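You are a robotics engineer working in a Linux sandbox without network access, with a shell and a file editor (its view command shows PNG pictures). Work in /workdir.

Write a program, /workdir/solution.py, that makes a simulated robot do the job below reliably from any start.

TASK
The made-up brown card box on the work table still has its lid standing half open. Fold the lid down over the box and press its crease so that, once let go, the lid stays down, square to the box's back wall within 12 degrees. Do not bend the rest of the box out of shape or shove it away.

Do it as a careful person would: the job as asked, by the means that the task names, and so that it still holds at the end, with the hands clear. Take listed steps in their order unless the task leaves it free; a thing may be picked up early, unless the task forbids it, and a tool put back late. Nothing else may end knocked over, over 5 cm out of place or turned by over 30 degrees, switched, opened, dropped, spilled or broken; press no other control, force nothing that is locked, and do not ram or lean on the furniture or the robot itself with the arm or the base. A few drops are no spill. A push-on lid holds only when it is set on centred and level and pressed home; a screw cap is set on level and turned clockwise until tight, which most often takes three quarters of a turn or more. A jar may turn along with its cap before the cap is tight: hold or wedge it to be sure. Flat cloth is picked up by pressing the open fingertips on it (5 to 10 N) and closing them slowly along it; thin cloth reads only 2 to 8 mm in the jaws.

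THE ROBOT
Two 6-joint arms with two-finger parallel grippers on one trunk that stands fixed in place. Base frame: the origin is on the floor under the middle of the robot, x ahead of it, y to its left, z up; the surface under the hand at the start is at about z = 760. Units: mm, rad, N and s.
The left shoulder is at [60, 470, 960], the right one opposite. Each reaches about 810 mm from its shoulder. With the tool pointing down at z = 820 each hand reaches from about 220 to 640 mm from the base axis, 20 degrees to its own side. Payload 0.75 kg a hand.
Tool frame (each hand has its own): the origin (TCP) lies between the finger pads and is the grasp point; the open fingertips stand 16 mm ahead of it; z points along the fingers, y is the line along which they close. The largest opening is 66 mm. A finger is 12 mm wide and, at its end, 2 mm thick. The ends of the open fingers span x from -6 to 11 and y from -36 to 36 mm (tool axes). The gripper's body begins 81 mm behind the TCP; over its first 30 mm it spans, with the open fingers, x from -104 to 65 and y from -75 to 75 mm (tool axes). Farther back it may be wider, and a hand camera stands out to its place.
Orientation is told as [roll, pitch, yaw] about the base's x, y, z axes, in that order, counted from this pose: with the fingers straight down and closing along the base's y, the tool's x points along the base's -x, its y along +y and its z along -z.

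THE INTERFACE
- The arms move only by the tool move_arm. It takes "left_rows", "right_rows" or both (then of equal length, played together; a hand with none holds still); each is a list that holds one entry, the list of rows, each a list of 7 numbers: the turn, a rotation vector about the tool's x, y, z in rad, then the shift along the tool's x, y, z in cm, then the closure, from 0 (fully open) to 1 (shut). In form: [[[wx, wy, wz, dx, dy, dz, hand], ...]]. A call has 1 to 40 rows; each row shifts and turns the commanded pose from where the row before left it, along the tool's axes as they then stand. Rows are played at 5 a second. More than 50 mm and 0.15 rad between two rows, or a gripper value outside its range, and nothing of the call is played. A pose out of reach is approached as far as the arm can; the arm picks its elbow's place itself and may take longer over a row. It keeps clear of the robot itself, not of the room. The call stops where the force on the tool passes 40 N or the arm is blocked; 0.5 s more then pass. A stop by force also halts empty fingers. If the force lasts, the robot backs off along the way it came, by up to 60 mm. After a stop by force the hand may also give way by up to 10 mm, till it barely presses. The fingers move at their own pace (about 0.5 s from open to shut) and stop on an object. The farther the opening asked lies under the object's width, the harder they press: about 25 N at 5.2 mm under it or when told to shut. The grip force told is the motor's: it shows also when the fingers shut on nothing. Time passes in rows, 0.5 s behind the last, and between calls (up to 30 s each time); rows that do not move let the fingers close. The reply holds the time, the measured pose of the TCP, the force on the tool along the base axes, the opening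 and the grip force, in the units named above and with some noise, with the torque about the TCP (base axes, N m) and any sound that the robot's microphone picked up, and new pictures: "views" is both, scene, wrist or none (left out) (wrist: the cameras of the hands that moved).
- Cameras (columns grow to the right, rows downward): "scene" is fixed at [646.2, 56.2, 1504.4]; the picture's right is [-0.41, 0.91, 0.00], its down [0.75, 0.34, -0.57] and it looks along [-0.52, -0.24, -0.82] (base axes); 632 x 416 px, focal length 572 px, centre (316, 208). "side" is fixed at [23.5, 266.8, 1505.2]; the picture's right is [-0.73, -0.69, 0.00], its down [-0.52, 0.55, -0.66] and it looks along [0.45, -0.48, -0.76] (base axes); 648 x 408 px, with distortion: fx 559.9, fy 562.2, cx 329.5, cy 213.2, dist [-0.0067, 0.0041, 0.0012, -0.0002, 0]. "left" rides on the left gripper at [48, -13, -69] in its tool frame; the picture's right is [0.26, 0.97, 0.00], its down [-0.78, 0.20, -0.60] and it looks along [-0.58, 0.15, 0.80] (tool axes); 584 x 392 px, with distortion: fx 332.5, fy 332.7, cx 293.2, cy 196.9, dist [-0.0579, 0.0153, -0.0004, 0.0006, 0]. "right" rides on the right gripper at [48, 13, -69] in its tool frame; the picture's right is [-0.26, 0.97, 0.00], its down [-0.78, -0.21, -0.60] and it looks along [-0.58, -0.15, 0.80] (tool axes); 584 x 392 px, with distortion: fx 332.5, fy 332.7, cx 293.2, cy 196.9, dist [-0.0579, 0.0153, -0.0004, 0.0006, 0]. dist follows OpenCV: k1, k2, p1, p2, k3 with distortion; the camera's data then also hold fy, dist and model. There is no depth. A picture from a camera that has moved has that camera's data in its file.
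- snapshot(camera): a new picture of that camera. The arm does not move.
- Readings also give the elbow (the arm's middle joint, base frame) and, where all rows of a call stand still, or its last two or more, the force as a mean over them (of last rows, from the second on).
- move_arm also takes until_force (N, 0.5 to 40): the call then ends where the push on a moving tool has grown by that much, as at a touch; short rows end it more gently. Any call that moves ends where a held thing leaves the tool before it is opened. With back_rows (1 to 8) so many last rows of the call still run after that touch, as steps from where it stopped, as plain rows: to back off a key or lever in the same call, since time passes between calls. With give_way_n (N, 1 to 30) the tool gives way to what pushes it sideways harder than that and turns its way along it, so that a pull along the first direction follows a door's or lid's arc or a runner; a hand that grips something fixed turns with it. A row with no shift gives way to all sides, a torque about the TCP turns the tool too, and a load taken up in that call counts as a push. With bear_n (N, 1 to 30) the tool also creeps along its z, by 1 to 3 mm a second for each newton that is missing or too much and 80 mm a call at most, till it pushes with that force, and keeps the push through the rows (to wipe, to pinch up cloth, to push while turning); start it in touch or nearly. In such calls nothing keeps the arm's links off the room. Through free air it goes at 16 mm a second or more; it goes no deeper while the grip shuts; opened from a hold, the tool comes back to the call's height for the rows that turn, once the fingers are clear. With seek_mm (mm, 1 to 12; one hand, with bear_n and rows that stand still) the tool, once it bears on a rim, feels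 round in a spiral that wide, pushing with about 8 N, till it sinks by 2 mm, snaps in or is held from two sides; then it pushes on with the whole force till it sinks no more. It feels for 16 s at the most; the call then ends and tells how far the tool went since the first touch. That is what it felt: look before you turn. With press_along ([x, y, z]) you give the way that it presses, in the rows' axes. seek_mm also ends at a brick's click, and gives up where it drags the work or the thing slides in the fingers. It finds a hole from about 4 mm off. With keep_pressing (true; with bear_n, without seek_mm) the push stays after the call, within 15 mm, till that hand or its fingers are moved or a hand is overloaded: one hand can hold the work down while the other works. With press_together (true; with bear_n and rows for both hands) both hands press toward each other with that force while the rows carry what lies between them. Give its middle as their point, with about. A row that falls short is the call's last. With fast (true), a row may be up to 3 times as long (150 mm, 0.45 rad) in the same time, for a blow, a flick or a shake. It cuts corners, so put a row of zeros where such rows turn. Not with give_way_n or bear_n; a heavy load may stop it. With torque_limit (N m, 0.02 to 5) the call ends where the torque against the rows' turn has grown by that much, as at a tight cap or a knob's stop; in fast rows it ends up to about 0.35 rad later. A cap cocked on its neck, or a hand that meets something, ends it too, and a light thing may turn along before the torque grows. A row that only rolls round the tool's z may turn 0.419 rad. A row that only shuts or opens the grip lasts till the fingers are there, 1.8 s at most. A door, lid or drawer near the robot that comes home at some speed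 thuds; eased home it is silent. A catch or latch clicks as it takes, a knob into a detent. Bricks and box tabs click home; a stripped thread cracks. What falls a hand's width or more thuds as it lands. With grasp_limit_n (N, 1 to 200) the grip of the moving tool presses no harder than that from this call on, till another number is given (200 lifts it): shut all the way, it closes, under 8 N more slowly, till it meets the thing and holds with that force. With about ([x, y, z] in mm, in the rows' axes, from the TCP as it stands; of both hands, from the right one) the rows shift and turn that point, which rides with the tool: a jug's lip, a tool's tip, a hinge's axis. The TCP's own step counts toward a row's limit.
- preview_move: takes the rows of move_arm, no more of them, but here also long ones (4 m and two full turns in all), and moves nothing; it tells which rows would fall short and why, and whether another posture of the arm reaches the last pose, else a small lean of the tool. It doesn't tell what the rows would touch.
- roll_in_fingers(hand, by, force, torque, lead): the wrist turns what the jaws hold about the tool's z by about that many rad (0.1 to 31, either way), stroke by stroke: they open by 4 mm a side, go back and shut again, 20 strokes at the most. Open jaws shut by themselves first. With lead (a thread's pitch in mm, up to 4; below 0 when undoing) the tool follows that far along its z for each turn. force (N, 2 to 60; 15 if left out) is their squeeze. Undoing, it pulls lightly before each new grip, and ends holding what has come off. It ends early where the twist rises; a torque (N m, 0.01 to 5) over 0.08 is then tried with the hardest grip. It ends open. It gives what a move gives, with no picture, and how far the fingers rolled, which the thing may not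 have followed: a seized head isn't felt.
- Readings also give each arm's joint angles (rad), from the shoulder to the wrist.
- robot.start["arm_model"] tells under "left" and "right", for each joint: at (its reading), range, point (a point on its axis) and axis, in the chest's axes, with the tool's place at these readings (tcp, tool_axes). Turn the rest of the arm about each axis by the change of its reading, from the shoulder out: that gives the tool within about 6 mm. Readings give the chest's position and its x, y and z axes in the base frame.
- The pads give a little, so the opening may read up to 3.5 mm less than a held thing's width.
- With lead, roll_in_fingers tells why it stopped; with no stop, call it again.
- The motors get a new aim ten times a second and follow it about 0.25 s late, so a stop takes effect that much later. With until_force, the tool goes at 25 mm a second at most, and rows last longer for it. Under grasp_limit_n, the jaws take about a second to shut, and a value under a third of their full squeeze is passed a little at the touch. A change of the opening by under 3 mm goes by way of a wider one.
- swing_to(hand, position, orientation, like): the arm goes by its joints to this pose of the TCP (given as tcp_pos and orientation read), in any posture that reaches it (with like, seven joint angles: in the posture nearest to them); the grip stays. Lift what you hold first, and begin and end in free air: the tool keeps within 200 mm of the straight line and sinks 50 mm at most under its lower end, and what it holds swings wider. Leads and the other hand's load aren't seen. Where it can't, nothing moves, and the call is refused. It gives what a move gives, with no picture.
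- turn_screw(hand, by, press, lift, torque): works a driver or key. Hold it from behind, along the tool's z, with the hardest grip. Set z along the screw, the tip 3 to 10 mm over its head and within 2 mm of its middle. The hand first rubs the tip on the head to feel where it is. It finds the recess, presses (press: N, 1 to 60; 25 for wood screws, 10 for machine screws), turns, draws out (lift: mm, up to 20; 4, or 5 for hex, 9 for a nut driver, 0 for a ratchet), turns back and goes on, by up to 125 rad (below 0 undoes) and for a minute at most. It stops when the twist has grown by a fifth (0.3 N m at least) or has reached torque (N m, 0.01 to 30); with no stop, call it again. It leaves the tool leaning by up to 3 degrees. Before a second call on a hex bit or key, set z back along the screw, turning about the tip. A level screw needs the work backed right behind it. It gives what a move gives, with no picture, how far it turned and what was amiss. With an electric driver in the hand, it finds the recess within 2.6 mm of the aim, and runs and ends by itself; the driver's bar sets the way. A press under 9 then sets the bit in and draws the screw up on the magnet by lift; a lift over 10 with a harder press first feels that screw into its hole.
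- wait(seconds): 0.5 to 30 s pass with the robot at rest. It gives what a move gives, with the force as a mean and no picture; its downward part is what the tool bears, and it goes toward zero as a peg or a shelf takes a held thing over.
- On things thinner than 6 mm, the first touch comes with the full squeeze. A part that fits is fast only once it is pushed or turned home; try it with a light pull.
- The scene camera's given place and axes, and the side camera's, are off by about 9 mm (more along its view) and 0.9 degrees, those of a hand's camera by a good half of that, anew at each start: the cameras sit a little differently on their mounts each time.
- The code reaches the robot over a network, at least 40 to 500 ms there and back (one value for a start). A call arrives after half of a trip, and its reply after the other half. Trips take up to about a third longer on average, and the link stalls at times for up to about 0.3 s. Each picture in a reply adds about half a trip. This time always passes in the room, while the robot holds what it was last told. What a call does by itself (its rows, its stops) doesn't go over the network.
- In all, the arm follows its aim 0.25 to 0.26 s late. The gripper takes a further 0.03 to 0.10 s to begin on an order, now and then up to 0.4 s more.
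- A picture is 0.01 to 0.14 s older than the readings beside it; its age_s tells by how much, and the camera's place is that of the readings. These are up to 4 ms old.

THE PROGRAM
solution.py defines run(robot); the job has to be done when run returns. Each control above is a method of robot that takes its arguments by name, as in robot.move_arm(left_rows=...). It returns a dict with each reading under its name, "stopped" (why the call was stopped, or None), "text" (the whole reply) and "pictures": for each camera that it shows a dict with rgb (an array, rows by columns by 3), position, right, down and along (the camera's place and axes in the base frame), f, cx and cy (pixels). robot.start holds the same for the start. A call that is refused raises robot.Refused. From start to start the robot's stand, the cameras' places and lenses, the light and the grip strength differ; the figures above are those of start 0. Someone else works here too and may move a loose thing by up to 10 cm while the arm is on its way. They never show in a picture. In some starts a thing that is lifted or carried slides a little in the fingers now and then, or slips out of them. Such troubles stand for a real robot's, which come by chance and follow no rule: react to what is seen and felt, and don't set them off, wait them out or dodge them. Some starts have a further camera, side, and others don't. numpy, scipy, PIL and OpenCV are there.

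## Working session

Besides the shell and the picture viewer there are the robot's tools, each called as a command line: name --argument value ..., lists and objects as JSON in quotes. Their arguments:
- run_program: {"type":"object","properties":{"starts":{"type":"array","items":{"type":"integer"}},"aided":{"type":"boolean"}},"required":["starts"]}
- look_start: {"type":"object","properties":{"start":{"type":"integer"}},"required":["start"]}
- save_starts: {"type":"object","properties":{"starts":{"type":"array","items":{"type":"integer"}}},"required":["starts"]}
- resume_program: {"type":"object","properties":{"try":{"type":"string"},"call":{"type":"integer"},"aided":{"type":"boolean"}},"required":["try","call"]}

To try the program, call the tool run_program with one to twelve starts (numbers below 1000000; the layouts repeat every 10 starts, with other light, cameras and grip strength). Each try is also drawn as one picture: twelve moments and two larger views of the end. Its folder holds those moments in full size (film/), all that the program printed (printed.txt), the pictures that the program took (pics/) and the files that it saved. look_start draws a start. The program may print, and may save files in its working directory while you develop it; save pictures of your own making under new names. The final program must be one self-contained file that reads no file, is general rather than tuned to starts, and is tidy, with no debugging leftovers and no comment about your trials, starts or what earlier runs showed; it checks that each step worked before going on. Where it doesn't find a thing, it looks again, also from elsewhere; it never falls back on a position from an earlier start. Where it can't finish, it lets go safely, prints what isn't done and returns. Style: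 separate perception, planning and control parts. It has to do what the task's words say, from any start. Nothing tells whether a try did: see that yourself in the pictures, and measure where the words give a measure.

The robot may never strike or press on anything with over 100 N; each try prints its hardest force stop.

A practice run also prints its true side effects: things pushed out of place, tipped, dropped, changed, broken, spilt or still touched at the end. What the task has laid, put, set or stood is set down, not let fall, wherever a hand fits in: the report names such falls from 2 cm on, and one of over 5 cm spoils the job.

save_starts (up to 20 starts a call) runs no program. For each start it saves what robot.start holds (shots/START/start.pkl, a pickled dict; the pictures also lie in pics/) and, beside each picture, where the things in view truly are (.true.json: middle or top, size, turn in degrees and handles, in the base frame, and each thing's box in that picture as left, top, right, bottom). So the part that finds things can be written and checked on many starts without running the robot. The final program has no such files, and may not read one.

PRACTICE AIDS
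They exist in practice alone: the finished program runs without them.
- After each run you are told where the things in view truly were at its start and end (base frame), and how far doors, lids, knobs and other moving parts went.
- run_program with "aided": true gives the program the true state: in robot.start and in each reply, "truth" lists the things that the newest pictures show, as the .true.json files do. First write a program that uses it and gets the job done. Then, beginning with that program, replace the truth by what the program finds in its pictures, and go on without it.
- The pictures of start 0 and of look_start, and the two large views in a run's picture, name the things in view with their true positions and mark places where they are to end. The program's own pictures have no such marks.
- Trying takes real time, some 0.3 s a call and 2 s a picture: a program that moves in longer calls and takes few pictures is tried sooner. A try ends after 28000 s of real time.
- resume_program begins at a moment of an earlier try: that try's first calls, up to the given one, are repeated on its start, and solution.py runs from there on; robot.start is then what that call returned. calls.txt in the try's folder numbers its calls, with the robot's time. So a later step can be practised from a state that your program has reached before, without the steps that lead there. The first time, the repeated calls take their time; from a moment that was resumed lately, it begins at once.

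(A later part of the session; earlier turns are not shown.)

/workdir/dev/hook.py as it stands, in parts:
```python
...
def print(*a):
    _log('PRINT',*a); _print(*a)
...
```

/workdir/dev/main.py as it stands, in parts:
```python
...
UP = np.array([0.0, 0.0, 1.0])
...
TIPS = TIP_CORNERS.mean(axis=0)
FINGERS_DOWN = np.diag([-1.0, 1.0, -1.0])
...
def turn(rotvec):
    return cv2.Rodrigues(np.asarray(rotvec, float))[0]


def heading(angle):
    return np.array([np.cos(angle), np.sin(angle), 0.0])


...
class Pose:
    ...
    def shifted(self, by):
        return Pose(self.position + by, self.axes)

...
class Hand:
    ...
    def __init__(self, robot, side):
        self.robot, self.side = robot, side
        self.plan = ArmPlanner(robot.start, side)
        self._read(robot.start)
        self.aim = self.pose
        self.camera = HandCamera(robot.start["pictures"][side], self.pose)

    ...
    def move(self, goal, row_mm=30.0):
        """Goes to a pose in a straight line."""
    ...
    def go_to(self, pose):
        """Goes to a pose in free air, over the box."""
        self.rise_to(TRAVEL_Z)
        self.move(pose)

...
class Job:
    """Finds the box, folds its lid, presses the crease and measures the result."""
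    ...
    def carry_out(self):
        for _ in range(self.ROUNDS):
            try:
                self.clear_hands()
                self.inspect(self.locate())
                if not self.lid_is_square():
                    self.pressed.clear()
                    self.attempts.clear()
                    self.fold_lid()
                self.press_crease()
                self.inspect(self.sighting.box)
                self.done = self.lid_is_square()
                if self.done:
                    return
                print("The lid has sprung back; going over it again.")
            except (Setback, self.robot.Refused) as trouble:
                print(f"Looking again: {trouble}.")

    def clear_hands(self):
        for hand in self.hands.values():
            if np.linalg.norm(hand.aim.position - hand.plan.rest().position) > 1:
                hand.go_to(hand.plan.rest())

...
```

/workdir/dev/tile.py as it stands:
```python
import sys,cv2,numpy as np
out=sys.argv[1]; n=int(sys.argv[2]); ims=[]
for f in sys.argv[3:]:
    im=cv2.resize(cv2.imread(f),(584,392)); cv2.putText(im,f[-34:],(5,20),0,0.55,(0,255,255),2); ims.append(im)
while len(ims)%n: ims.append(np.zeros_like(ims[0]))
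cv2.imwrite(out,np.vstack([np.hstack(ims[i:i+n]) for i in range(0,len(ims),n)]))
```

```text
truly, at the end (base frame, mm): kraft box lid middle [332.0, 1.0, 845.0], turned to 82.3 degrees (shut 90.0, open 0.0); top blank left front flap middle [506.0, -338.0, 783.0], turned to -0.0 degrees (shut 90.0, open 0.0); second blank left front flap middle [506.0, -338.0, 782.0], turned to -0.0 degrees (shut 90.0, open 0.0); third blank left front flap middle [507.0, -337.0, 781.0], turned to -0.0 degrees (shut 90.0, open 0.0); fourth blank left front flap middle [506.0, -337.0, 781.0], turned to -0.0 degrees (shut 90.0, open 0.0); fifth blank left front flap middle [507.0, -336.0, 780.0], turned to -0.0 degrees (shut 90.0, open 0.0); sixth blank left front flap middle [506.0, -336.0, 779.0], turned to -0.0 degrees (shut 90.0, open 0.0); seventh blank left front flap middle [508.0, -335.0, 778.0], turned to -0.0 degrees (shut 90.0, open 0.0); eighth blank left front flap middle [508.0, -335.0, 777.0], turned to -0.0 degrees (shut 90.0, open 0.0); ninth blank left front flap middle [507.0, -334.0, 777.0], turned to -0.0 degrees (shut 90.0, open 0.0); tenth blank left front flap middle [508.0, -334.0, 776.0], turned to -0.0 degrees (shut 90.0, open 0.0); eleventh blank left front flap middle [507.0, -330.0, 775.0], turned to -0.0 degrees (shut 90.0, open 0.0); twelfth blank left front flap middle [507.0, -330.0, 774.0], turned to -0.0 degrees (shut 90.0, open 0.0); thirteenth blank left front flap middle [507.0, -330.0, 774.0], turned to -0.0 degrees (shut 90.0, open 0.0); fourteenth blank left front flap middle [507.0, -329.0, 773.0], turned to -0.0 degrees (shut 90.0, open 0.0); top blank front wall middle [497.0, -464.0, 783.0], turned to -0.1 degrees (shut 90.0, open 0.0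)
truly, parts that move: kraft box lid turns from 90 (shut) to 0 (open) degrees: 39.1 at the start, 39.1 to 85.4 on the way, 82.3 at the end; kraft box right lip tab turns from 90 (shut) to 0 (open) degrees: 90 at the start, 90 to 90 on the way, 90 at the end; kraft box left lip tab turns from 90 (shut) to 0 (open) degrees: 90 at the start, 90 to 90 on the way, 90 at the end; kraft box left lid flap turns from 90 (shut) to 0 (open) degrees: 77 at the start, 77 to 77 on the way, 77 at the end; kraft box right lid flap turns from 90 (shut) to 0 (open) degrees: 77 at the start, 77 to 77 on the way, 77 at the end; kraft box lid lip turns from 90 (shut) to 0 (open) degrees: 79.4 at the start, 79 to 79.4 on the way, 79 at the end; kraft box left side wall turns from 90 (shut) to 0 (open) degrees: 90 at the start, 90 to 90 on the way, 90 at the end; kraft box left front flap turns from 90 (shut) to 0 (open) degrees: 90 at the start, 90 to 90 on the way, 90 at the end
Done: the crease is pressed and the lid stays 7.3 degrees off square.

start 41: the program ran to its end; ended at 122 s after 66 calls; force stops 0; side effects: none; picture: runs/010_start41/film.png
truly, at the start (base frame, mm): kraft box lid middle [349.0, -100.0, 885.0], turned to 39.1 degrees (shut 90.0, open 0.0); kraft box left lip tab middle [302.0, -13.0, 903.0], turned to 90.0 degrees (shut 90.0, open 0.0); kraft box left lid flap middle [338.0, -8.0, 874.0], turned to 77.0 degrees (shut 90.0, open 0.0); kraft box lid lip middle [293.0, -100.0, 917.0], turned to 79.4 degrees (shut 90.0, open 0.0); kraft box right lip tab middle [302.0, -187.0, 903.0], turned to 90.0 degrees (shut 90.0, open 0.0); kraft box right lid flap middle [338.0, -192.0, 874.0], turned to 77.0 degrees (shut 90.0, open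 0.0); kraft box left front flap middle [325.0, -15.0, 801.0], turned to 90.0 degrees (shut 90.0, open 0.0); kraft box left side wall middle [339.0, -14.0, 801.0], turned to 90.0 degrees (shut 90.0, open 0.0); kraft box front wall middle [283.0, -100.0, 801.0], turned to 91.2 degrees (shut 90.0, open 0.0); top blank left front flap middle [506.0, -438.0, 783.0], turned to -0.0 degrees (shut 90.0, open 0.0); second blank left front flap middle [506.0, -438.0, 782.0], turned to -0.0 degrees (shut 90.0, open 0.0); third blank left front flap middle [507.0, -437.0, 781.0], turned to -0.0 degrees (shut 90.0, open 0.0); fourth blank left front flap middle [506.0, -437.0, 781.0], turned to -0.0 degrees (shut 90.0, open 0.0); fifth blank left front flap middle [507.0, -436.0, 780.0], turned to -0.0 degrees (shut 90.0, open 0.0); sixth blank left front flap middle [506.0, -436.0, 779.0], turned to -0.0 degrees (shut 90.0, open 0.0); seventh blank left front flap middle [508.0, -435.0, 778.0], turned to -0.0 degrees (shut 90.0, open 0.0)
truly, at the end (base frame, mm): kraft box lid middle [336.0, -93.0, 845.0], turned to 82.5 degrees (shut 90.0, open 0.0); kraft box right lid flap middle [336.0, -185.0, 830.0], turned to 77.0 degrees (shut 90.0, open 0.0); kraft box right front flap middle [331.0, -178.0, 801.0], turned to 90.0 degrees (shut 90.0, open 0.0); kraft box right side wall middle [345.0, -179.0, 801.0], turned to 90.0 degrees (shut 90.0, open 0.0); top blank left front flap middle [506.0, -438.0, 783.0], turned to -0.0 degrees (shut 90.0, open 0.0); third blank left front flap middle [507.0, -437.0, 781.0], turned to -0.0 degrees (shut 90.0, open 0.0); kraft box lid lip middle [274.0, -93.0, 829.0], turned to 79.0 degrees (shut 90.0, open 0.0); fourth blank left front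 flap middle [506.0, -437.0, 781.0], turned to -0.0 degrees (shut 90.0, open 0.0); fifth blank left front flap middle [507.0, -436.0, 780.0], turned to -0.0 degrees (shut 90.0, open 0.0); sixth blank left front flap middle [506.0, -436.0, 779.0], turned to -0.0 degrees (shut 90.0, open 0.0); seventh blank left front flap middle [508.0, -435.0, 778.0], turned to -0.0 degrees (shut 90.0, open 0.0); eleventh blank left front flap middle [507.0, -430.0, 775.0], turned to -0.0 degrees (shut 90.0, open 0.0); ninth blank left front flap middle [507.0, -434.0, 777.0], turned to -0.0 degrees (shut 90.0, open 0.0); twelfth blank left front flap middle [507.0, -430.0, 774.0], turned to -0.0 degrees (shut 90.0, open 0.0); thirteenth blank left front flap middle [507.0, -430.0, 774.0], turned to -0.0 degrees (shut 90.0, open 0.0); fourteenth blank left front flap middle [507.0, -429.0, 773.0], turned to -0.0 degrees (shut 90.0, open 0.0)
truly, parts that move: kraft box lid turns from 90 (shut) to 0 (open) degrees: 39.1 at the start, 39.1 to 85.3 on the way, 82.5 at the end; kraft box left lip tab turns from 90 (shut) to 0 (open) degrees: 90 at the start, 90 to 90 on the way, 90 at the end; kraft box left lid flap turns from 90 (shut) to 0 (open) degrees: 77 at the start, 77 to 77 on the way, 77 at the end; kraft box lid lip turns from 90 (shut) to 0 (open) degrees: 79.4 at the start, 79 to 79.4 on the way, 79 at the end; kraft box right lip tab turns from 90 (shut) to 0 (open) degrees: 90 at the start, 90 to 90 on the way, 90 at the end; kraft box right lid flap turns from 90 (shut) to 0 (open) degrees: 77 at the start, 77 to 77 on the way, 77 at the end; kraft box left front flap turns from 90 (shut) to 0 (open) degrees: 90 at the start, 90 to 90 on the way, 90 at the end; kraft box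 left side wall turns from 90 (shut) to 0 (open) degrees: 90 at the start, 90 to 90 on the way, 90 at the end
Done: the crease is pressed and the lid stays 7.2 degrees off square.

start 45: the program ran to its end; ended at 104 s after 65 calls; force stops 0; side effects: none; picture: runs/010_start45/film.png
truly, at the start (base frame, mm): kraft box lid middle [349.0, -50.0, 885.0], turned to 39.1 degrees (shut 90.0, open 0.0); kraft box right lip tab middle [302.0, -137.0, 903.0], turned to 90.0 degrees (shut 90.0, open 0.0); kraft box left lip tab middle [302.0, 37.0, 903.0], turned to 90.0 degrees (shut 90.0, open 0.0); kraft box right lid flap middle [338.0, -142.0, 874.0], turned to 77.0 degrees (shut 90.0, open 0.0); kraft box left lid flap middle [338.0, 42.0, 874.0], turned to 77.0 degrees (shut 90.0, open 0.0); kraft box lid lip middle [293.0, -50.0, 917.0], turned to 79.4 degrees (shut 90.0, open 0.0); kraft box right side wall middle [339.0, -136.0, 801.0], turned to 90.0 degrees (shut 90.0, open 0.0); kraft box right front flap middle [324.0, -135.0, 801.0], turned to 90.0 degrees (shut 90.0, open 0.0); kraft box left front flap middle [325.0, 35.0, 801.0], turned to 90.0 degrees (shut 90.0, open 0.0); kraft box left side wall middle [339.0, 36.0, 801.0], turned to 90.0 degrees (shut 90.0, open 0.0); kraft box back wall middle [393.0, -50.0, 802.0], turned to 94.9 degrees (shut 90.0, open 0.0); kraft box left back flap middle [376.0, 33.0, 801.0], turned to 94.0 degrees (shut 90.0, open 0.0); kraft box front wall middle [283.0, -50.0, 801.0], turned to 91.2 degrees (shut 90.0, open 0.0); kraft box middle [339.0, -50.0, 760.0], turned -90.0 degrees; top blank left front flap middle [505.0, -388.0, 783.0], turned to -0.0 degrees (shut 90.0, open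 0.0); second blank left front flap middle [506.0, -388.0, 782.0], turned to -0.0 degrees (shut 90.0, open 0.0)
truly, at the end (base frame, mm): kraft box lid middle [333.0, -47.0, 845.0], turned to 82.5 degrees (shut 90.0, open 0.0); kraft box right lid flap middle [333.0, -139.0, 830.0], turned to 77.0 degrees (shut 90.0, open 0.0); kraft box right lip tab middle [287.0, -134.0, 825.0], turned to 90.0 degrees (shut 90.0, open 0.0); top blank left front flap middle [505.0, -388.0, 783.0], turned to -0.0 degrees (shut 90.0, open 0.0); kraft box right side wall middle [343.0, -133.0, 801.0], turned to 90.0 degrees (shut 90.0, open 0.0); second blank left front flap middle [506.0, -388.0, 782.0], turned to -0.0 degrees (shut 90.0, open 0.0); third blank left front flap middle [507.0, -387.0, 781.0], turned to -0.0 degrees (shut 90.0, open 0.0); fourth blank left front flap middle [506.0, -387.0, 781.0], turned to -0.0 degrees (shut 90.0, open 0.0); sixth blank left front flap middle [506.0, -386.0, 779.0], turned to -0.0 degrees (shut 90.0, open 0.0); seventh blank left front flap middle [508.0, -385.0, 778.0], turned to -0.0 degrees (shut 90.0, open 0.0); ninth blank left front flap middle [507.0, -385.0, 777.0], turned to -0.0 degrees (shut 90.0, open 0.0); eleventh blank left front flap middle [507.0, -380.0, 775.0], turned to -0.0 degrees (shut 90.0, open 0.0); thirteenth blank left front flap middle [507.0, -380.0, 774.0], turned to -0.0 degrees (shut 90.0, open 0.0); fourteenth blank left front flap middle [507.0, -379.0, 773.0], turned to -0.0 degrees (shut 90.0, open 0.0); fifteenth blank left front flap middle [508.0, -378.0, 772.0], turned to -0.0 degrees (shut 90.0, open 0.0); sixteenth blank left front flap middle [507.0, -378.0, 771.0], turned to -0.0 degrees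 (shut 90.0, open 0.0)
truly, parts that move: kraft box lid turns from 90 (shut) to 0 (open) degrees: 39.1 at the start, 39.1 to 85.2 on the way, 82.5 at the end; kraft box right lip tab turns from 90 (shut) to 0 (open) degrees: 90 at the start, 90 to 90 on the way, 90 at the end; kraft box left lip tab turns from 90 (shut) to 0 (open) degrees: 90 at the start, 90 to 90 on the way, 90 at the end; kraft box right lid flap turns from 90 (shut) to 0 (open) degrees: 77 at the start, 77 to 77 on the way, 77 at the end; kraft box left lid flap turns from 90 (shut) to 0 (open) degrees: 77 at the start, 77 to 77 on the way, 77 at the end; kraft box lid lip turns from 90 (shut) to 0 (open) degrees: 79.4 at the start, 79 to 79.4 on the way, 79 at the end; kraft box right side wall turns from 90 (shut) to 0 (open) degrees: 90 at the start, 90 to 90 on the way, 90 at the end; kraft box right front flap turns from 90 (shut) to 0 (open) degrees: 90 at the start, 90 to 90 on the way, 90 at the end
Done: the crease is pressed and the lid stays 7.2 degrees off square.
```

```bash
cd /workdir; cat > dev/sum.py <<'EOF'
import sys,re,glob,numpy as np
for d in sys.argv[1:]:
    t=open(d+'/log.txt').read()
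    sup=[float(x) for x in re.findall(r'follow_box.*sup (\S+)',t)]
    ms=re.findall(r'measure_box.*fold (\S+) .*sup (\S+) view (\S+)',t)
    pr=re.findall(r'PRESS ok=(\w+) (\S+) -> (\S+)',t)
    F=[float(x) for x in re.findall(r'\|F\| (\S+)',t)]
    L=t.split('\n'); ins=[]
    last=None
    for l in L:
        m=re.search(r'inset (\S+)',l)
        if m: last=m.group(1)
        if 'PRESS' in l: ins.append(last)
    print(d[5:],'nfollow',len(sup),'minsup %.2f'%min(sup or [0]),'meas',[' '.join(m) for m in ms],'press',['%s:%s>%s'%(a[0],b,c) for a,b,c in pr],'inset',ins,'maxF',max(F or [0]))
    for l in L:
        if l.startswith('PRINT') and 'Done' not in l: print('    ',l)
EOF
python3 dev/sum.py runs/010_*; grep -h search_box runs/010_*/log.txt; for d in runs/010_*; do ls $d/pics | grep -c side; done
```

```text
010_start19 nfollow 12 minsup 0.94 meas ['39.4 0.99 1.00', '82.8 0.98 1.00'] press ['T:6.6>18.5', 'T:4.8>14.5', 'T:2.1>12.5'] inset ['8.7', '7.2', '8.0'] maxF 0
010_start21 nfollow 9 minsup 0.95 meas ['38.7 0.96 1.00', '82.7 0.97 1.00'] press ['T:8.0>16.9', 'T:7.8>18.0', 'T:4.0>14.3'] inset ['9.4', '11.1', '11.0'] maxF 0
010_start22 nfollow 8 minsup 0.94 meas ['39.2 0.99 1.00', '82.7 0.97 1.00'] press ['T:7.3>18.6', 'T:5.3>15.5', 'T:8.9>17.4'] inset ['10.5', '8.6', '7.0'] maxF 0
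010_start25 nfollow 8 minsup 0.96 meas ['39.3 0.99 0.98', '82.5 0.97 1.00'] press ['T:5.8>13.8', 'T:4.3>13.0', 'T:5.4>14.5'] inset ['9.9', '10.4', '9.9'] maxF 0
010_start28 nfollow 12 minsup 0.92 meas ['37.8 0.93 1.00', '82.7 0.97 0.99'] press ['T:4.4>11.9', 'F:5.6>12.4', 'T:6.7>13.1', 'T:5.1>19.4'] inset ['7.3', '6.1', '9.4', '7.1'] maxF 0
010_start33 nfollow 8 minsup 0.93 meas ['39.0 0.99 1.00', '83.7 0.96 1.00'] press ['T:7.7>16.4', 'T:7.5>14.8', 'T:7.4>17.6'] inset ['11.0', '12.1', '11.4'] maxF 0
010_start34 nfollow 8 minsup 0.96 meas ['39.3 0.98 1.00', '82.8 0.97 1.00'] press ['T:6.5>16.5', 'T:7.9>19.7', 'T:8.7>18.8'] inset ['11.6', '9.8', '10.6'] maxF 0
010_start36 nfollow 8 minsup 0.95 meas ['38.8 0.99 1.00', '82.7 0.96 0.96'] press ['T:5.6>13.5', 'T:4.7>11.9', 'T:4.4>15.3'] inset ['9.1', '9.3', '7.5'] maxF 0
010_start41 nfollow 9 minsup 0.94 meas ['39.4 1.00 0.93', '82.8 0.98 0.96'] press ['T:8.4>19.0', 'T:4.3>12.8', 'T:5.8>13.8'] inset ['7.9', '10.8', '8.1'] maxF 0
010_start45 nfollow 8 minsup 0.88 meas ['39.4 0.99 0.94', '82.8 0.97 1.00'] press ['T:9.8>17.0', 'T:6.9>20.4', 'T:1.6>13.4'] inset ['10.7', '11.4', '9.9'] maxF 0
  > search_box (325.2 7.0 746.5 yaw -0.1 fold 39.6 lean 4.4) tilt [0.1 0. ] sup 0.96 view 1.00 9.9s 
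  > search_box (332.5 -97.8 760.3 yaw 0.2 fold 38.5 lean 3.9) tilt [ 0.  -0.1] sup 0.98 view 1.00 9.6s 
  > search_box (333.4 -28.4 756.4 yaw 0.1 fold 38.8 lean 4.0) tilt [0.6 0. ] sup 0.97 view 0.87 10.3s 
  > search_box (340.3 -49.1 763.2 yaw -0.0 fold 39.7 lean 4.0) tilt [-0.1  0.4] sup 0.99 view 1.00 10.7s 
  > search_box (334.3 -58.5 757.1 yaw -0.1 fold 37.2 lean 4.4) tilt [0.5 0. ] sup 0.98 view 1.00 9.6s 
  > search_box (341.3 1.9 757.8 yaw -0.1 fold 39.4 lean 4.4) tilt [0.1 0.3] sup 0.97 view 0.67 9.4s 
  > search_box (347.1 -99.4 760.1 yaw -0.5 fold 38.8 lean 4.5) tilt [-0.6  0. ] sup 0.97 view 0.82 9.0s 
  > search_box (334.6 -9.5 759.0 yaw -0.1 fold 39.7 lean 4.3) tilt [0.1 0. ] sup 0.98 view 1.00 10.7s 
  > search_box (337.8 -76.3 737.3 yaw -0.0 fold 39.3 lean 4.8) tilt [0.5 0.8] sup 0.96 view 0.92 9.1s 
  > search_box (340.5 -37.7 760.0 yaw -0.6 fold 38.3 lean 4.6) tilt [ 0.2 -0. ] sup 0.97 view 1.00 10.3s 
4
4
4
4
4
4
4
4
4
4
```

```bash
cd /workdir; grep -n -B22 -A12 "PRESS ok=False" runs/010_start28/log.txt | cut -c1-160; cat runs/010_start28/calls.txt | head -20 | cut -c1-200
```

```text
39-   r n=2 aim [377.2 -64.4 834.2] tips [379.8 -61.1 846.6] Fz 9.9
40-   r n=2 aim [376.7 -65.1 830.7] tips [380.4 -60.6 846.5] Fz 9.3
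41-   r n=2 aim [376.2 -65.9 827.2] tips [380.6 -60.3 846.4] Fz 13.6
42-   r n=10 aim [376.2 -65.9 827.2] tips [380.7 -60.  846.5] Fz 11.9
43-  PRESS ok=True 4.4 -> 11.9
44-   r n=5 aim [382.  -57.5 875.5] tips [381.5 -58.4 861.8] Fz -1.6
45-   r n=3 aim [384.4 -54.  908.5] tips [384.1 -54.4 893.1] Fz -2.1
46-   r n=2 aim [382.3 -30.8 900.8] tips [384.  -32.6 903.7] Fz -1.9
47-   r n=3 aim [380.  -34.2 870.8] tips [381.4 -33.9 874.8] Fz -1.1
48-   r n=2 aim [380.  -34.2 870.8] tips [381.5 -33.8 874.8] Fz -1.1
49-        TRUE lid 82.4 pivot [389.0, -49.0, 843.0] axis [0.0, -1.0, 0.0] back 95.7
50-  > follow_box (339.2 -36.8 763.1 yaw -1.1 fold 86.0 lean 4.5) tilt [-2.4  1.2] sup 0.99 view 0.13 0.7s crease [389.7 -37.7 846.3] inset 8.3
51-   r n=6 aim [377.6 -37.9 847.3] tips [379.6 -37.7 851. ] Fz -1.1
52-   r n=2 aim [377.1 -38.6 843.3] tips [380.  -36.8 850.5] Fz 5.8
53-   r n=2 aim [377.1 -38.6 843.3] tips [379.9 -36.9 850.1] Fz 5.6
54-        TRUE lid 82.4 pivot [389.0, -49.0, 843.0] axis [0.0, -1.0, 0.0] back 95.7
55-  > follow_box (335.6 -31.8 767.3 yaw -1.0 fold 85.1 lean 4.5) tilt [-2.7  0.8] sup 1.00 view 0.06 0.4s crease [386.  -32.6 850.5] inset 6.1
56-   r n=2 aim [376.7 -39.3 839.8] tips [379.3 -38.  846.7] Fz 2.2
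57-   r n=2 aim [376.2 -39.9 836.3] tips [379.5 -37.5 846.4] Fz 6.8
58-   r n=2 aim [375.8 -40.6 832.8] tips [379.8 -36.8 846.3] Fz 10.1
59-   r n=2 aim [375.3 -41.3 829.3] tips [380.  -36.5 846.2] Fz 9.7
60-   r n=2 aim [374.8 -42.  825.8] tips [380.5 -36.1 846. ] Fz 12.4
61:  PRESS ok=False 5.6 -> 12.4
62-   r n=5 aim [380.7 -33.2 878.3] tips [381.9 -34.1 863. ] Fz -2.7
63-   r n=3 aim [383.  -29.7 913.8] tips [384.  -29.8 897.7] Fz -1.9
64-   r n=1 aim [380.5 -25.6 904.5] tips [382.5 -27.4 900.8] Fz -4.4
65-   r n=3 aim [378.4 -28.9 874.5] tips [380.  -29.5 878.6] Fz -2.5
66-   r n=2 aim [378.4 -28.9 874.5] tips [380.1 -29.3 878.4] Fz -1.0
67-        TRUE lid 82.5 pivot [390.0, -48.0, 843.0] axis [0.0, -1.0, 0.0] back 95.7
68-  > follow_box (339.9 -36.4 763.3 yaw -0.9 fold 86.1 lean 4.5) tilt [-2.8  1.5] sup 0.99 view 0.14 0.6s crease [390.3 -37.3 846.5] inset 10.3
69-   r n=3 aim [383.9 -28.6 904.5] tips [382.6 -29.1 886. ] Fz -7.6
70-   r n=3 aim [381.7 -31.8 874.5] tips [382.3 -29.7 879. ] Fz -0.2
71-   r n=2 aim [381.7 -31.8 874.5] tips [382.4 -29.7 878.9] Fz 1.7
72-        TRUE lid 82.5 pivot [390.0, -48.0, 843.0] axis [0.0, -1.0, 0.0] back 95.7
73-  > follow_box (340.4 -36.2 762.8 yaw -0.9 fold 85.9 lean 4.6) tilt [-2.9  1.6] sup 0.97 view 0.14 0.6s crease [390.7 -37.  846. ] inset 8.4
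1 2.7 s move_arm
2 4.7 s move_arm
3 4.9 s snapshot
4 5.1 s snapshot
5 17.6 s move_arm
6 18.6 s move_arm
7 22.3 s move_arm
8 23.8 s move_arm
9 24.9 s move_arm
10 27.0 s move_arm
11 30.0 s move_arm
12 31.7 s move_arm
13 32.7 s move_arm
14 33.8 s move_arm
15 34.8 s move_arm
16 36.9 s move_arm
17 38.2 s move_arm
18 39.4 s move_arm
19 40.6 s move_arm
20 41.7 s move_arm
```

```bash
cd /workdir; cat > dev/stress.py <<'EOF'

# ---- practice-only stress harness ----
import os as _os
_rng=np.random.default_rng(int.from_bytes(_os.urandom(4),'little'))
def _stale(job,lo=30,hi=100):
    a=_rng.uniform(0,2*np.pi); r=_rng.uniform(lo,hi); dyaw=np.radians(_rng.uniform(-12,12))
    b=job.sighting.box
    job.sighting=replace(job.sighting,box=replace(b,x=b.x+r*np.cos(a),y=b.y+r*np.sin(a),yaw=b.yaw+dyaw))
    print('INJECT %s stale by (%.0f %.0f) yaw %.0f'%(_mode[0],r*np.cos(a),r*np.sin(a),np.degrees(dyaw)))
_mode=['']; _fired=[0]
def _once(cls,name,mode,after):
    f=getattr(cls,name)
    def g(self,*a,**k):
        if _mode[0]==mode and not _fired[0] and not after: _fired[0]=1; _stale(self)
        r=f(self,*a,**k)
        if _mode[0]==mode and not _fired[0] and after: _fired[0]=1; _stale(self)
        return r
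    setattr(cls,name,g)
_once(Job,'fold_lid','prefold',False); _once(Job,'follow','blindfold',True); _once(Job,'press_crease','prepress',False)
def _shove(job,side,start,yaw,dist):
    h=job.hands[side]
    axes=turn(yaw*UP)@turn([0,-np.radians(50),0])@FINGERS_DOWN
    p=Pose(np.array(start,float)-axes@TIPS,axes)
    h.go_to(p.shifted(190*UP)); h.move(p.shifted(60*UP)); h.move(p,row_mm=10)
    h.move(p.shifted(dist*heading(yaw)),row_mm=6)
    h.move(p.shifted((dist-60)*heading(yaw)),row_mm=10); h.move(p.shifted((dist-60)*heading(yaw)+190*UP))
_co=Job.carry_out
def _carry(self):
    T={t['name']:t for t in self.robot.start['truth']}
    y0=T['kraft box lid']['pivot'][1]
    _mode[0]=MODES[int(round(-y0/50))] if isinstance(MODES,tuple) else str(_rng.choice(MODES))
    print('MODE',_mode[0])
    m=_mode[0]
    if m.startswith('push'):
        self.clear_hands()
        if m=='pushleft': _shove(self,'right',[339,y0-86-35,805],np.pi/2,135)
        if m=='pushright': _shove(self,'left',[339,y0+86+35,805],-np.pi/2,135)
        if m=='pushfar': _shove(self,'right',[283-35,y0,805],0,135)
        if m=='pushturn': _shove(self,'right',[283-35,y0-85,805],0,100)
    if m=='blind':
        snap=self.robot.snapshot
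        class R:
            start=dict(self.robot.start,pictures={k:v for k,v in self.robot.start['pictures'].items() if k!='side'})
            Refused=self.robot.Refused
            def snapshot(s,camera):
                r=snap(camera=camera); p=r['pictures'][camera]; p['rgb']=np.full_like(p['rgb'],128); return r
        self.robot=R()
    _co(self)
Job.carry_out=_carry
EOF
python3 - <<'EOF'
import json
t=json.load(open('/workdir/shots/0/pics/000_scene.true.json')); print(type(t), str(t)[:600])
EOF
(cat dev/main.py dev/hook.py; echo "MODES=('pushleft','pushfar','pushright')"; cat dev/stress.py) > solution.py; python3 -c "import solution"
```

```text
<class 'dict'> {'time_s': 0.0, 'things': [{'name': 'kraft box lid', 'centre': [349.0, 0.0, 885.0], 'handles': [[381.0, 0.0, 852.0]], 'moves': 'turns', 'axis': [0.0, -1.0, 0.0], 'pivot': [389.0, 0.0, 843.0], 'now': 39.1, 'shut_open': [90.0, 0.0], 'box': [299, 237, 467, 380]}, {'name': 'kraft box left lip tab', 'centre': [302.0, 87.0, 903.0], 'handles': [[300.0, 87.0, 907.0]], 'moves': 'turns', 'axis': [-0.83, 0.0, -0.55], 'pivot': [293.0, 87.0, 917.0], 'now': 90.0, 'shut_open': [90.0, 0.0]}, {'name': 'kraft box left lid flap', 'centre': [338.0, 92.0, 874.0], 'handles': [[341.0, 91.0, 876.0]], 'moves': 'turns'
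```

```bash
cd /workdir; sed -i "s/    T={t\['name'\]:t for t in self.robot.start\['truth'\]}/    T=self.robot.start['truth']; T=T.get('things',T) if isinstance(T,dict) else T; T={t['name']:t for t in T}/" dev/stress.py; (cat dev/main.py dev/hook.py; echo "MODES=('pushleft','pushfar','pushright')"; cat dev/stress.py) > solution.py; python3 -c "import solution"
```

```text
(no output)
```

run_program --starts '[3,5,4]' --aided true

```text
start 3: the program ran to its end; ended at 134 s after 72 calls; force stops 0; side effects: box was pushed out of place; picture: runs/011_start3/film.png
truly, at the start (base frame, mm): kraft box lid middle [349.0, 0.0, 885.0], turned to 39.1 degrees (shut 90.0, open 0.0); kraft box right lip tab middle [302.0, -87.0, 903.0], turned to 90.0 degrees (shut 90.0, open 0.0); kraft box right lid flap middle [338.0, -92.0, 874.0], turned to 77.0 degrees (shut 90.0, open 0.0); kraft box left lip tab middle [302.0, 87.0, 903.0], turned to 90.0 degrees (shut 90.0, open 0.0); kraft box lid lip middle [293.0, 0.0, 917.0], turned to 79.4 degrees (shut 90.0, open 0.0); kraft box left lid flap middle [338.0, 92.0, 874.0], turned to 77.0 degrees (shut 90.0, open 0.0); kraft box right side wall middle [339.0, -86.0, 801.0], turned to 90.0 degrees (shut 90.0, open 0.0); kraft box right front flap middle [324.0, -85.0, 801.0], turned to 90.0 degrees (shut 90.0, open 0.0); kraft box right back flap middle [376.0, -84.0, 801.0], turned to 94.0 degrees (shut 90.0, open 0.0); kraft box left back flap middle [376.0, 83.0, 801.0], turned to 94.0 degrees (shut 90.0, open 0.0); kraft box left side wall middle [339.0, 86.0, 801.0], turned to 90.0 degrees (shut 90.0, open 0.0); kraft box left front flap middle [325.0, 85.0, 801.0], turned to 90.0 degrees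 (shut 90.0, open 0.0); kraft box front wall middle [283.0, 0.0, 801.0], turned to 91.2 degrees (shut 90.0, open 0.0); kraft box back wall middle [393.0, 0.0, 802.0], turned to 94.9 degrees (shut 90.0, open 0.0); kraft box middle [339.0, 0.0, 760.0], turned -90.0 degrees; twenty-ninth blank left front flap middle [497.0, -317.0, 761.0], turned to 0.0 degrees (shut 90.0, open 0.0)
truly, at the end (base frame, mm): kraft box lid middle [341.0, 99.0, 845.0], turned to 82.4 degrees (shut 90.0, open 0.0); kraft box left lip tab middle [300.0, 190.0, 825.0], turned to 90.0 degrees (shut 90.0, open 0.0); kraft box left lid flap middle [347.0, 192.0, 830.0], turned to 77.0 degrees (shut 90.0, open 0.0); kraft box left front flap middle [341.0, 184.0, 801.0], turned to 90.0 degrees (shut 90.0, open 0.0); kraft box left side wall middle [356.0, 184.0, 801.0], turned to 90.0 degrees (shut 90.0, open 0.0); kraft box left back flap middle [392.0, 180.0, 800.0], turned to 94.0 degrees (shut 90.0, open 0.0); kraft box lid lip middle [279.0, 103.0, 829.0], turned to 79.0 degrees (shut 90.0, open 0.0); top blank left front flap middle [505.0, -338.0, 783.0], turned to -0.0 degrees (shut 90.0, open 0.0); third blank left front flap middle [507.0, -337.0, 781.0], turned to -0.0 degrees (shut 90.0, open 0.0); fourth blank left front flap middle [506.0, -337.0, 781.0], turned to -0.0 degrees (shut 90.0, open 0.0); sixth blank left front flap middle [506.0, -336.0, 779.0], turned to -0.0 degrees (shut 90.0, open 0.0); seventh blank left front flap middle [508.0, -335.0, 778.0], turned to -0.0 degrees (shut 90.0, open 0.0); ninth blank left front flap middle [507.0, -335.0, 777.0], turned to -0.0 degrees (shut 90.0, open 0.0); eleventh blank left front flap middle [507.0, -330.0, 775.0], turned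 to -0.0 degrees (shut 90.0, open 0.0); thirteenth blank left front flap middle [507.0, -330.0, 774.0], turned to -0.0 degrees (shut 90.0, open 0.0); fourteenth blank left front flap middle [507.0, -329.0, 773.0], turned to -0.0 degrees (shut 90.0, open 0.0)
truly, parts that move: kraft box lid turns from 90 (shut) to 0 (open) degrees: 39.1 at the start, 38.8 to 85.2 on the way, 82.4 at the end; kraft box right lip tab turns from 90 (shut) to 0 (open) degrees: 90 at the start, 90 to 90 on the way, 90 at the end; kraft box right lid flap turns from 90 (shut) to 0 (open) degrees: 77 at the start, 77 to 77 on the way, 77 at the end; kraft box left lip tab turns from 90 (shut) to 0 (open) degrees: 90 at the start, 90 to 90 on the way, 90 at the end; kraft box lid lip turns from 90 (shut) to 0 (open) degrees: 79.4 at the start, 79 to 79.4 on the way, 79 at the end; kraft box left lid flap turns from 90 (shut) to 0 (open) degrees: 77 at the start, 77 to 77 on the way, 77 at the end; kraft box right side wall turns from 90 (shut) to 0 (open) degrees: 90 at the start, 90 to 90.4 on the way, 90 at the end; kraft box right front flap turns from 90 (shut) to 0 (open) degrees: 90 at the start, 90 to 90.1 on the way, 90 at the end
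MODE pushleft
Done: the crease is pressed and the lid stays 7.0 degrees off square.

start 5: the program ran to its end; ended at 205 s after 98 calls; force stops 0; side effects: box was pushed out of place; picture: runs/011_start5/film.png
truly, at the start (base frame, mm): kraft box lid middle [349.0, -50.0, 885.0], turned to 39.1 degrees (shut 90.0, open 0.0); kraft box left lip tab middle [302.0, 37.0, 903.0], turned to 90.0 degrees (shut 90.0, open 0.0); kraft box right lid flap middle [338.0, -142.0, 874.0], turned to 77.0 degrees (shut 90.0, open 0.0); kraft box left lid flap middle [338.0, 42.0, 874.0], turned to 77.0 degrees (shut 90.0, open 0.0); kraft box lid lip middle [293.0, -50.0, 917.0], turned to 79.4 degrees (shut 90.0, open 0.0); kraft box right back flap middle [376.0, -134.0, 801.0], turned to 94.0 degrees (shut 90.0, open 0.0); kraft box right side wall middle [339.0, -136.0, 801.0], turned to 90.0 degrees (shut 90.0, open 0.0); kraft box left side wall middle [339.0, 36.0, 801.0], turned to 90.0 degrees (shut 90.0, open 0.0); kraft box left front flap middle [325.0, 35.0, 801.0], turned to 90.0 degrees (shut 90.0, open 0.0); kraft box back wall middle [393.0, -50.0, 802.0], turned to 94.9 degrees (shut 90.0, open 0.0); kraft box front wall middle [283.0, -50.0, 801.0], turned to 91.2 degrees (shut 90.0, open 0.0); top blank left front flap middle [505.0, -388.0, 783.0], turned to -0.0 degrees (shut 90.0, open 0.0); second blank left front flap middle [506.0, -388.0, 782.0], turned to -0.0 degrees (shut 90.0, open 0.0); third blank left front flap middle [507.0, -387.0, 781.0], turned to -0.0 degrees (shut 90.0, open 0.0); fourth blank left front flap middle [506.0, -387.0, 781.0], turned to -0.0 degrees (shut 90.0, open 0.0); fifth blank left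 front flap middle [507.0, -387.0, 780.0], turned to -0.0 degrees (shut 90.0, open 0.0)
truly, at the end (base frame, mm): kraft box lid middle [437.0, -49.0, 844.0], turned to 83.4 degrees (shut 90.0, open 0.0); kraft box right lip tab middle [389.0, -136.0, 824.0], turned to 90.0 degrees (shut 90.0, open 0.0); kraft box right lid flap middle [435.0, -141.0, 829.0], turned to 77.0 degrees (shut 90.0, open 0.0); top blank left front flap middle [505.0, -388.0, 783.0], turned to -0.0 degrees (shut 90.0, open 0.0); second blank left front flap middle [506.0, -388.0, 782.0], turned to -0.0 degrees (shut 90.0, open 0.0); third blank left front flap middle [507.0, -387.0, 781.0], turned to -0.0 degrees (shut 90.0, open 0.0); fourth blank left front flap middle [506.0, -387.0, 781.0], turned to -0.0 degrees (shut 90.0, open 0.0); fifth blank left front flap middle [507.0, -387.0, 780.0], turned to -0.0 degrees (shut 90.0, open 0.0); sixth blank left front flap middle [506.0, -386.0, 779.0], turned to -0.0 degrees (shut 90.0, open 0.0); seventh blank left front flap middle [508.0, -385.0, 778.0], turned to -0.0 degrees (shut 90.0, open 0.0); eighth blank left front flap middle [508.0, -385.0, 777.0], turned to -0.0 degrees (shut 90.0, open 0.0); ninth blank left front flap middle [507.0, -385.0, 777.0], turned to -0.0 degrees (shut 90.0, open 0.0); eleventh blank left front flap middle [507.0, -380.0, 775.0], turned to -0.0 degrees (shut 90.0, open 0.0); tenth blank left front flap middle [508.0, -384.0, 776.0], turned to -0.0 degrees (shut 90.0, open 0.0); twelfth blank left front flap middle [507.0, -380.0, 774.0], turned to -0.0 degrees (shut 90.0, open 0.0); thirteenth blank left front flap middle [507.0, -380.0, 774.0], turned to -0.0 degrees (shut 90.0, open 0.0)
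truly, parts that move: kraft box lid turns from 90 (shut) to 0 (open) degrees: 39.1 at the start, 38.9 to 86.2 on the way, 83.4 at the end; kraft box left lip tab turns from 90 (shut) to 0 (open) degrees: 90 at the start, 90 to 90 on the way, 90 at the end; kraft box right lid flap turns from 90 (shut) to 0 (open) degrees: 77 at the start, 77 to 77 on the way, 77 at the end; kraft box left lid flap turns from 90 (shut) to 0 (open) degrees: 77 at the start, 77 to 77 on the way, 77 at the end; kraft box lid lip turns from 90 (shut) to 0 (open) degrees: 79.4 at the start, 79 to 79.4 on the way, 79 at the end; kraft box right back flap turns from 90 (shut) to 0 (open) degrees: 94 at the start, 94 to 94 on the way, 94 at the end; kraft box right side wall turns from 90 (shut) to 0 (open) degrees: 90 at the start, 90 to 90 on the way, 90 at the end; kraft box left side wall turns from 90 (shut) to 0 (open) degrees: 90 at the start, 90 to 90 on the way, 90 at the end
MODE pushfar
Looking again: the box is not where it was.
Looking again: the box is not where it was.
Done: the crease is pressed and the lid stays 6.3 degrees off square.

start 4: the program ran to its end; ended at 130 s after 71 calls; force stops 0; side effects: box was pushed out of place; picture: runs/011_start4/film.png
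truly, at the start (base frame, mm): kraft box lid middle [349.0, -100.0, 885.0], turned to 39.1 degrees (shut 90.0, open 0.0); kraft box left lip tab middle [302.0, -13.0, 903.0], turned to 90.0 degrees (shut 90.0, open 0.0); kraft box left lid flap middle [338.0, -8.0, 874.0], turned to 77.0 degrees (shut 90.0, open 0.0); kraft box lid lip middle [293.0, -100.0, 917.0], turned to 79.4 degrees (shut 90.0, open 0.0); kraft box right lid flap middle [338.0, -192.0, 874.0], turned to 77.0 degrees (shut 90.0, open 0.0); kraft box left side wall middle [339.0, -14.0, 801.0], turned to 90.0 degrees (shut 90.0, open 0.0); kraft box left front flap middle [324.0, -15.0, 801.0], turned to 90.0 degrees (shut 90.0, open 0.0); kraft box back wall middle [393.0, -100.0, 802.0], turned to 94.9 degrees (shut 90.0, open 0.0); kraft box front wall middle [283.0, -100.0, 801.0], turned to 91.2 degrees (shut 90.0, open 0.0); kraft box right side wall middle [339.0, -186.0, 801.0], turned to 90.0 degrees (shut 90.0, open 0.0); kraft box right back flap middle [376.0, -184.0, 801.0], turned to 94.0 degrees (shut 90.0, open 0.0); top blank left front flap middle [505.0, -438.0, 783.0], turned to -0.0 degrees (shut 90.0, open 0.0); second blank left front flap middle [506.0, -438.0, 782.0], turned to -0.0 degrees (shut 90.0, open 0.0); third blank left front flap middle [507.0, -437.0, 781.0], turned to -0.0 degrees (shut 90.0, open 0.0); fourth blank left front flap middle [506.0, -437.0, 781.0], turned to -0.0 degrees (shut 90.0, open 0.0); fifth blank left front flap middle [507.0, -437.0, 780.0], turned to -0.0 degrees (shut 90.0, open 0.0)
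truly, at the end (base frame, mm): kraft box lid middle [334.0, -199.0, 845.0], turned to 82.6 degrees (shut 90.0, open 0.0); kraft box right lid flap middle [334.0, -292.0, 829.0], turned to 77.0 degrees (shut 90.0, open 0.0); kraft box right side wall middle [343.0, -285.0, 801.0], turned to 90.0 degrees (shut 90.0, open 0.0); kraft box right back flap middle [380.0, -283.0, 800.0], turned to 94.0 degrees (shut 90.0, open 0.0); kraft box lid lip middle [272.0, -199.0, 829.0], turned to 79.0 degrees (shut 90.0, open 0.0); kraft box front wall middle [288.0, -199.0, 801.0], turned to 91.3 degrees (shut 90.0, open 0.0); kraft box back wall middle [397.0, -200.0, 802.0], turned to 95.7 degrees (shut 90.0, open 0.0); kraft box left lip tab middle [288.0, -112.0, 825.0], turned to 90.0 degrees (shut 90.0, open 0.0); kraft box left lid flap middle [334.0, -107.0, 829.0], turned to 77.0 degrees (shut 90.0, open 0.0); top blank left front flap middle [505.0, -438.0, 783.0], turned to -0.0 degrees (shut 90.0, open 0.0); second blank left front flap middle [506.0, -438.0, 782.0], turned to -0.0 degrees (shut 90.0, open 0.0); third blank left front flap middle [507.0, -437.0, 781.0], turned to -0.0 degrees (shut 90.0, open 0.0); fourth blank left front flap middle [506.0, -437.0, 781.0], turned to -0.0 degrees (shut 90.0, open 0.0); fifth blank left front flap middle [507.0, -437.0, 780.0], turned to -0.0 degrees (shut 90.0, open 0.0); sixth blank left front flap middle [506.0, -436.0, 779.0], turned to -0.0 degrees (shut 90.0, open 0.0); seventh blank left front flap middle [507.0, -435.0, 778.0], turned to -0.0 degrees (shut 90.0, open 0.0)
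truly, parts that move: kraft box lid turns from 90 (shut) to 0 (open) degrees: 39.1 at the start, 38.8 to 85.6 on the way, 82.6 at the end; kraft box left lip tab turns from 90 (shut) to 0 (open) degrees: 90 at the start, 90 to 90 on the way, 90 at the end; kraft box left lid flap turns from 90 (shut) to 0 (open) degrees: 77 at the start, 77 to 77 on the way, 77 at the end; kraft box lid lip turns from 90 (shut) to 0 (open) degrees: 79.4 at the start, 79 to 79.4 on the way, 79 at the end; kraft box right lid flap turns from 90 (shut) to 0 (open) degrees: 77 at the start, 77 to 77 on the way, 77 at the end; kraft box left side wall turns from 90 (shut) to 0 (open) degrees: 90 at the start, 90 to 90.4 on the way, 90 at the end; kraft box left front flap turns from 90 (shut) to 0 (open) degrees: 90 at the start, 90 to 90.1 on the way, 90.1 at the end; kraft box back wall turns from 90 (shut) to 0 (open) degrees: 94.9 at the start, 94.9 to 95.8 on the way, 95.7 at the end
MODE pushright
Done: the crease is pressed and the lid stays 6.7 degrees off square.
```

```bash
cd /workdir; python3 dev/sum.py runs/011_*; grep -E "^  >|PRINT|PRESS|TRUE|\|F" runs/011_start5/log.txt | cut -c1-160; ls runs/011_start5/pics
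```

```text
011_start3 nfollow 8 minsup 0.96 meas ['39.1 0.99 0.98', '83.0 0.97 0.85'] press ['T:5.0>15.1', 'T:11.3>22.2', 'T:7.7>18.7'] inset ['8.2', '7.6', '6.5'] maxF 0
     PRINT MODE pushleft
011_start4 nfollow 9 minsup 0.86 meas ['39.1 0.96 1.00', '83.3 0.93 1.00'] press ['T:11.3>20.5', 'T:4.0>10.8', 'T:11.2>19.1'] inset ['7.7', '11.3', '10.0'] maxF 0
     PRINT MODE pushright
011_start5 nfollow 12 minsup 0.00 meas ['39.1 0.99 1.00', '82.5 0.97 0.92', '82.8 0.97 0.93', '83.7 0.97 0.97'] press ['T:4.2>9.5', 'T:7.8>17.8', 'T:6.6>15.7'] inset ['8.8', '9.6', '11.8'] maxF 0
     PRINT MODE pushfar
     PRINT Looking again: the box is not where it was.
     PRINT Looking again: the box is not where it was.
PRINT MODE pushfar
  > search_box (444.6 -54.4 759.7 yaw -0.3 fold 39.2 lean 6.6) tilt [0.  0.3] sup 0.99 view 1.00 14.4s 
        TRUE lid 38.9 pivot [493.0, -52.0, 843.0] axis [-0.02, -1.0, 0.0] back 94.6
  > measure_box (442.0 -50.8 759.7 yaw -0.5 fold 39.1 lean 4.0) tilt [1.2 0.4] sup 0.99 view 1.00 0.6s 
        TRUE lid 38.9 pivot [493.0, -52.0, 843.0] axis [-0.02, -1.0, 0.0] back 94.6
  > follow_box (445.2 -54.3 760.3 yaw -0.7 fold 38.8 lean 4.0) tilt [1.2 0.2] sup 0.98 view 0.20 0.5s crease [496.3 -54.9 843.6] inset 45.3
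        TRUE lid 84.9 pivot [491.0, -53.0, 843.0] axis [-0.02, -1.0, 0.0] back 95.7
  > follow_box (445.2 -54.3 763.3 yaw -0.7 fold 86.0 lean 4.0) tilt [1.2 0.2] sup 0.00 view 0.14 0.2s crease [496.3 -54.9 846.5] inset 52.0
PRINT Looking again: the box is not where it was.
  > search_box (448.5 -50.6 759.2 yaw -0.4 fold 81.6 lean 4.9) tilt [0.3 0. ] sup 0.93 view 1.00 12.2s 
        TRUE lid 82.0 pivot [491.0, -53.0, 843.0] axis [-0.02, -1.0, 0.0] back 95.7
  > measure_box (442.1 -51.2 760.4 yaw -0.4 fold 82.5 lean 5.1) tilt [1.2 0.2] sup 0.97 view 0.92 0.6s 
        TRUE lid 82.0 pivot [491.0, -53.0, 843.0] axis [-0.02, -1.0, 0.0] back 95.7
  > follow_box (445.3 -55.0 761.6 yaw -0.4 fold 82.2 lean 5.1) tilt [0.9 0. ] sup 0.99 view 0.11 0.7s crease [494.9 -55.3 844.7] inset 9.8
        TRUE lid 82.0 pivot [491.0, -53.0, 843.0] axis [-0.02, -1.0, 0.0] back 95.7
  > follow_box (445.9 -55.3 761.6 yaw -0.3 fold 82.3 lean 5.1) tilt [ 0.9 -0.1] sup 0.99 view 0.11 0.6s crease [495.5 -55.6 844.8] inset 6.5
        TRUE lid 84.9 pivot [492.0, -53.0, 843.0] axis [-0.02, -1.0, 0.0] back 95.7
  > follow_box (444.5 -53.4 762.5 yaw -0.3 fold 85.0 lean 5.1) tilt [1. 0.] sup 1.00 view 0.07 0.4s crease [494.1 -53.7 845.7] inset 8.8
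  PRESS ok=True 4.2 -> 9.5
        TRUE lid 82.4 pivot [492.0, -52.0, 843.0] axis [-0.02, -1.0, 0.0] back 95.7
  > follow_box (446.8 -55.2 762.6 yaw -0.1 fold 84.6 lean 5.1) tilt [ 0.7 -0.5] sup 0.97 view 0.08 0.5s crease [496.4 -55.3 845.7] inset 8.5
        TRUE lid 85.2 pivot [493.0, -52.0, 843.0] axis [-0.02, -1.0, 0.0] back 95.4
  > follow_box (446.8 -55.2 763.1 yaw -0.1 fold 84.9 lean 5.1) tilt [ 0.7 -0.5] sup 0.00 view 0.07 0.4s crease [496.4 -55.3 846.2] inset 11.5
PRINT Looking again: the box is not where it was.
  > search_box (448.4 -50.7 758.7 yaw -0.4 fold 82.2 lean 5.0) tilt [0.2 0.1] sup 0.93 view 1.00 12.0s 
        TRUE lid 82.6 pivot [492.0, -52.0, 843.0] axis [-0.02, -1.0, 0.0] back 95.7
  > measure_box (442.5 -50.2 759.7 yaw -0.4 fold 82.8 lean 5.1) tilt [1.3 0.5] sup 0.97 view 0.93 0.5s 
        TRUE lid 82.6 pivot [492.0, -52.0, 843.0] axis [-0.02, -1.0, 0.0] back 95.7
  > follow_box (447.0 -51.5 762.3 yaw -1.1 fold 82.1 lean 5.1) tilt [1.6 0.1] sup 0.99 view 0.07 0.4s crease [496.6 -52.4 845.5] inset 11.4
        TRUE lid 82.6 pivot [492.0, -52.0, 843.0] axis [-0.02, -1.0, 0.0] back 95.7
  > follow_box (447.1 -51.7 762.3 yaw -1.1 fold 81.9 lean 5.1) tilt [ 1.5 -0.2] sup 0.99 view 0.08 0.6s crease [496.7 -52.6 845.5] inset 7.9
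        TRUE lid 85.1 pivot [493.0, -52.0, 843.0] axis [-0.02, -1.0, 0.0] back 95.5
  > follow_box (446.8 -52.9 762.9 yaw -0.2 fold 85.3 lean 5.1) tilt [ 1.  -0.3] sup 0.94 view 0.08 0.6s crease [496.4 -53.1 846.1] inset 9.6
  PRESS ok=True 7.8 -> 17.8
        TRUE lid 83.5 pivot [494.0, -51.0, 843.0] axis [-0.02, -1.0, 0.0] back 95.7
  > follow_box (448.8 -51.6 762.8 yaw -0.5 fold 85.1 lean 5.1) tilt [ 1.  -0.5] sup 0.98 view 0.07 0.6s crease [498.3 -52.1 846. ] inset 9.3
        TRUE lid 85.5 pivot [495.0, -51.0, 843.0] axis [-0.02, -1.0, 0.0] back 95.2
  > follow_box (447.8 -52.2 763.5 yaw -0.4 fold 85.1 lean 5.1) tilt [ 1.  -0.3] sup 0.88 view 0.08 0.7s crease [497.4 -52.6 846.7] inset 11.8
  PRESS ok=True 6.6 -> 15.7
        TRUE lid 83.4 pivot [495.0, -50.0, 843.0] axis [-0.02, -1.0, 0.0] back 95.7
  > measure_box (445.4 -48.2 760.1 yaw -0.4 fold 83.7 lean 5.2) tilt [1.2 0.3] sup 0.97 view 0.97 0.5s 
PRINT Done: the crease is pressed and the lid stays 6.3 degrees off square.
000_left.json
000_left.png
000_right.json
000_right.png
000_scene.json
000_scene.png
000_side.json
000_side.png
013_scene.json
013_scene.png
014_side.json
014_side.png
017_right.json
017_right.png
021_right.json
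021_right.png
027_right.json
027_right.png
032_scene.json
032_scene.png
033_side.json
033_side.png
036_right.json
036_right.png
040_right.json
040_right.png
044_right.json
044_right.png
049_right.json
049_right.png
060_right.json
060_right.png
066_right.json
066_right.png
071_scene.json
071_scene.png
072_side.json
072_side.png
075_right.json
075_right.png
078_right.json
078_right.png
082_right.json
082_right.png
088_right.json
088_right.png
100_right.json
100_right.png
105_right.json
105_right.png
119_right.json
119_right.png
```

```bash
cd /workdir; P=runs/011_start5/pics; python3 dev/tile.py /tmp/a.png 2 $P/027_right.png $P/049_right.png $P/060_right.png $P/066_right.png
```

```text
(no output)
```

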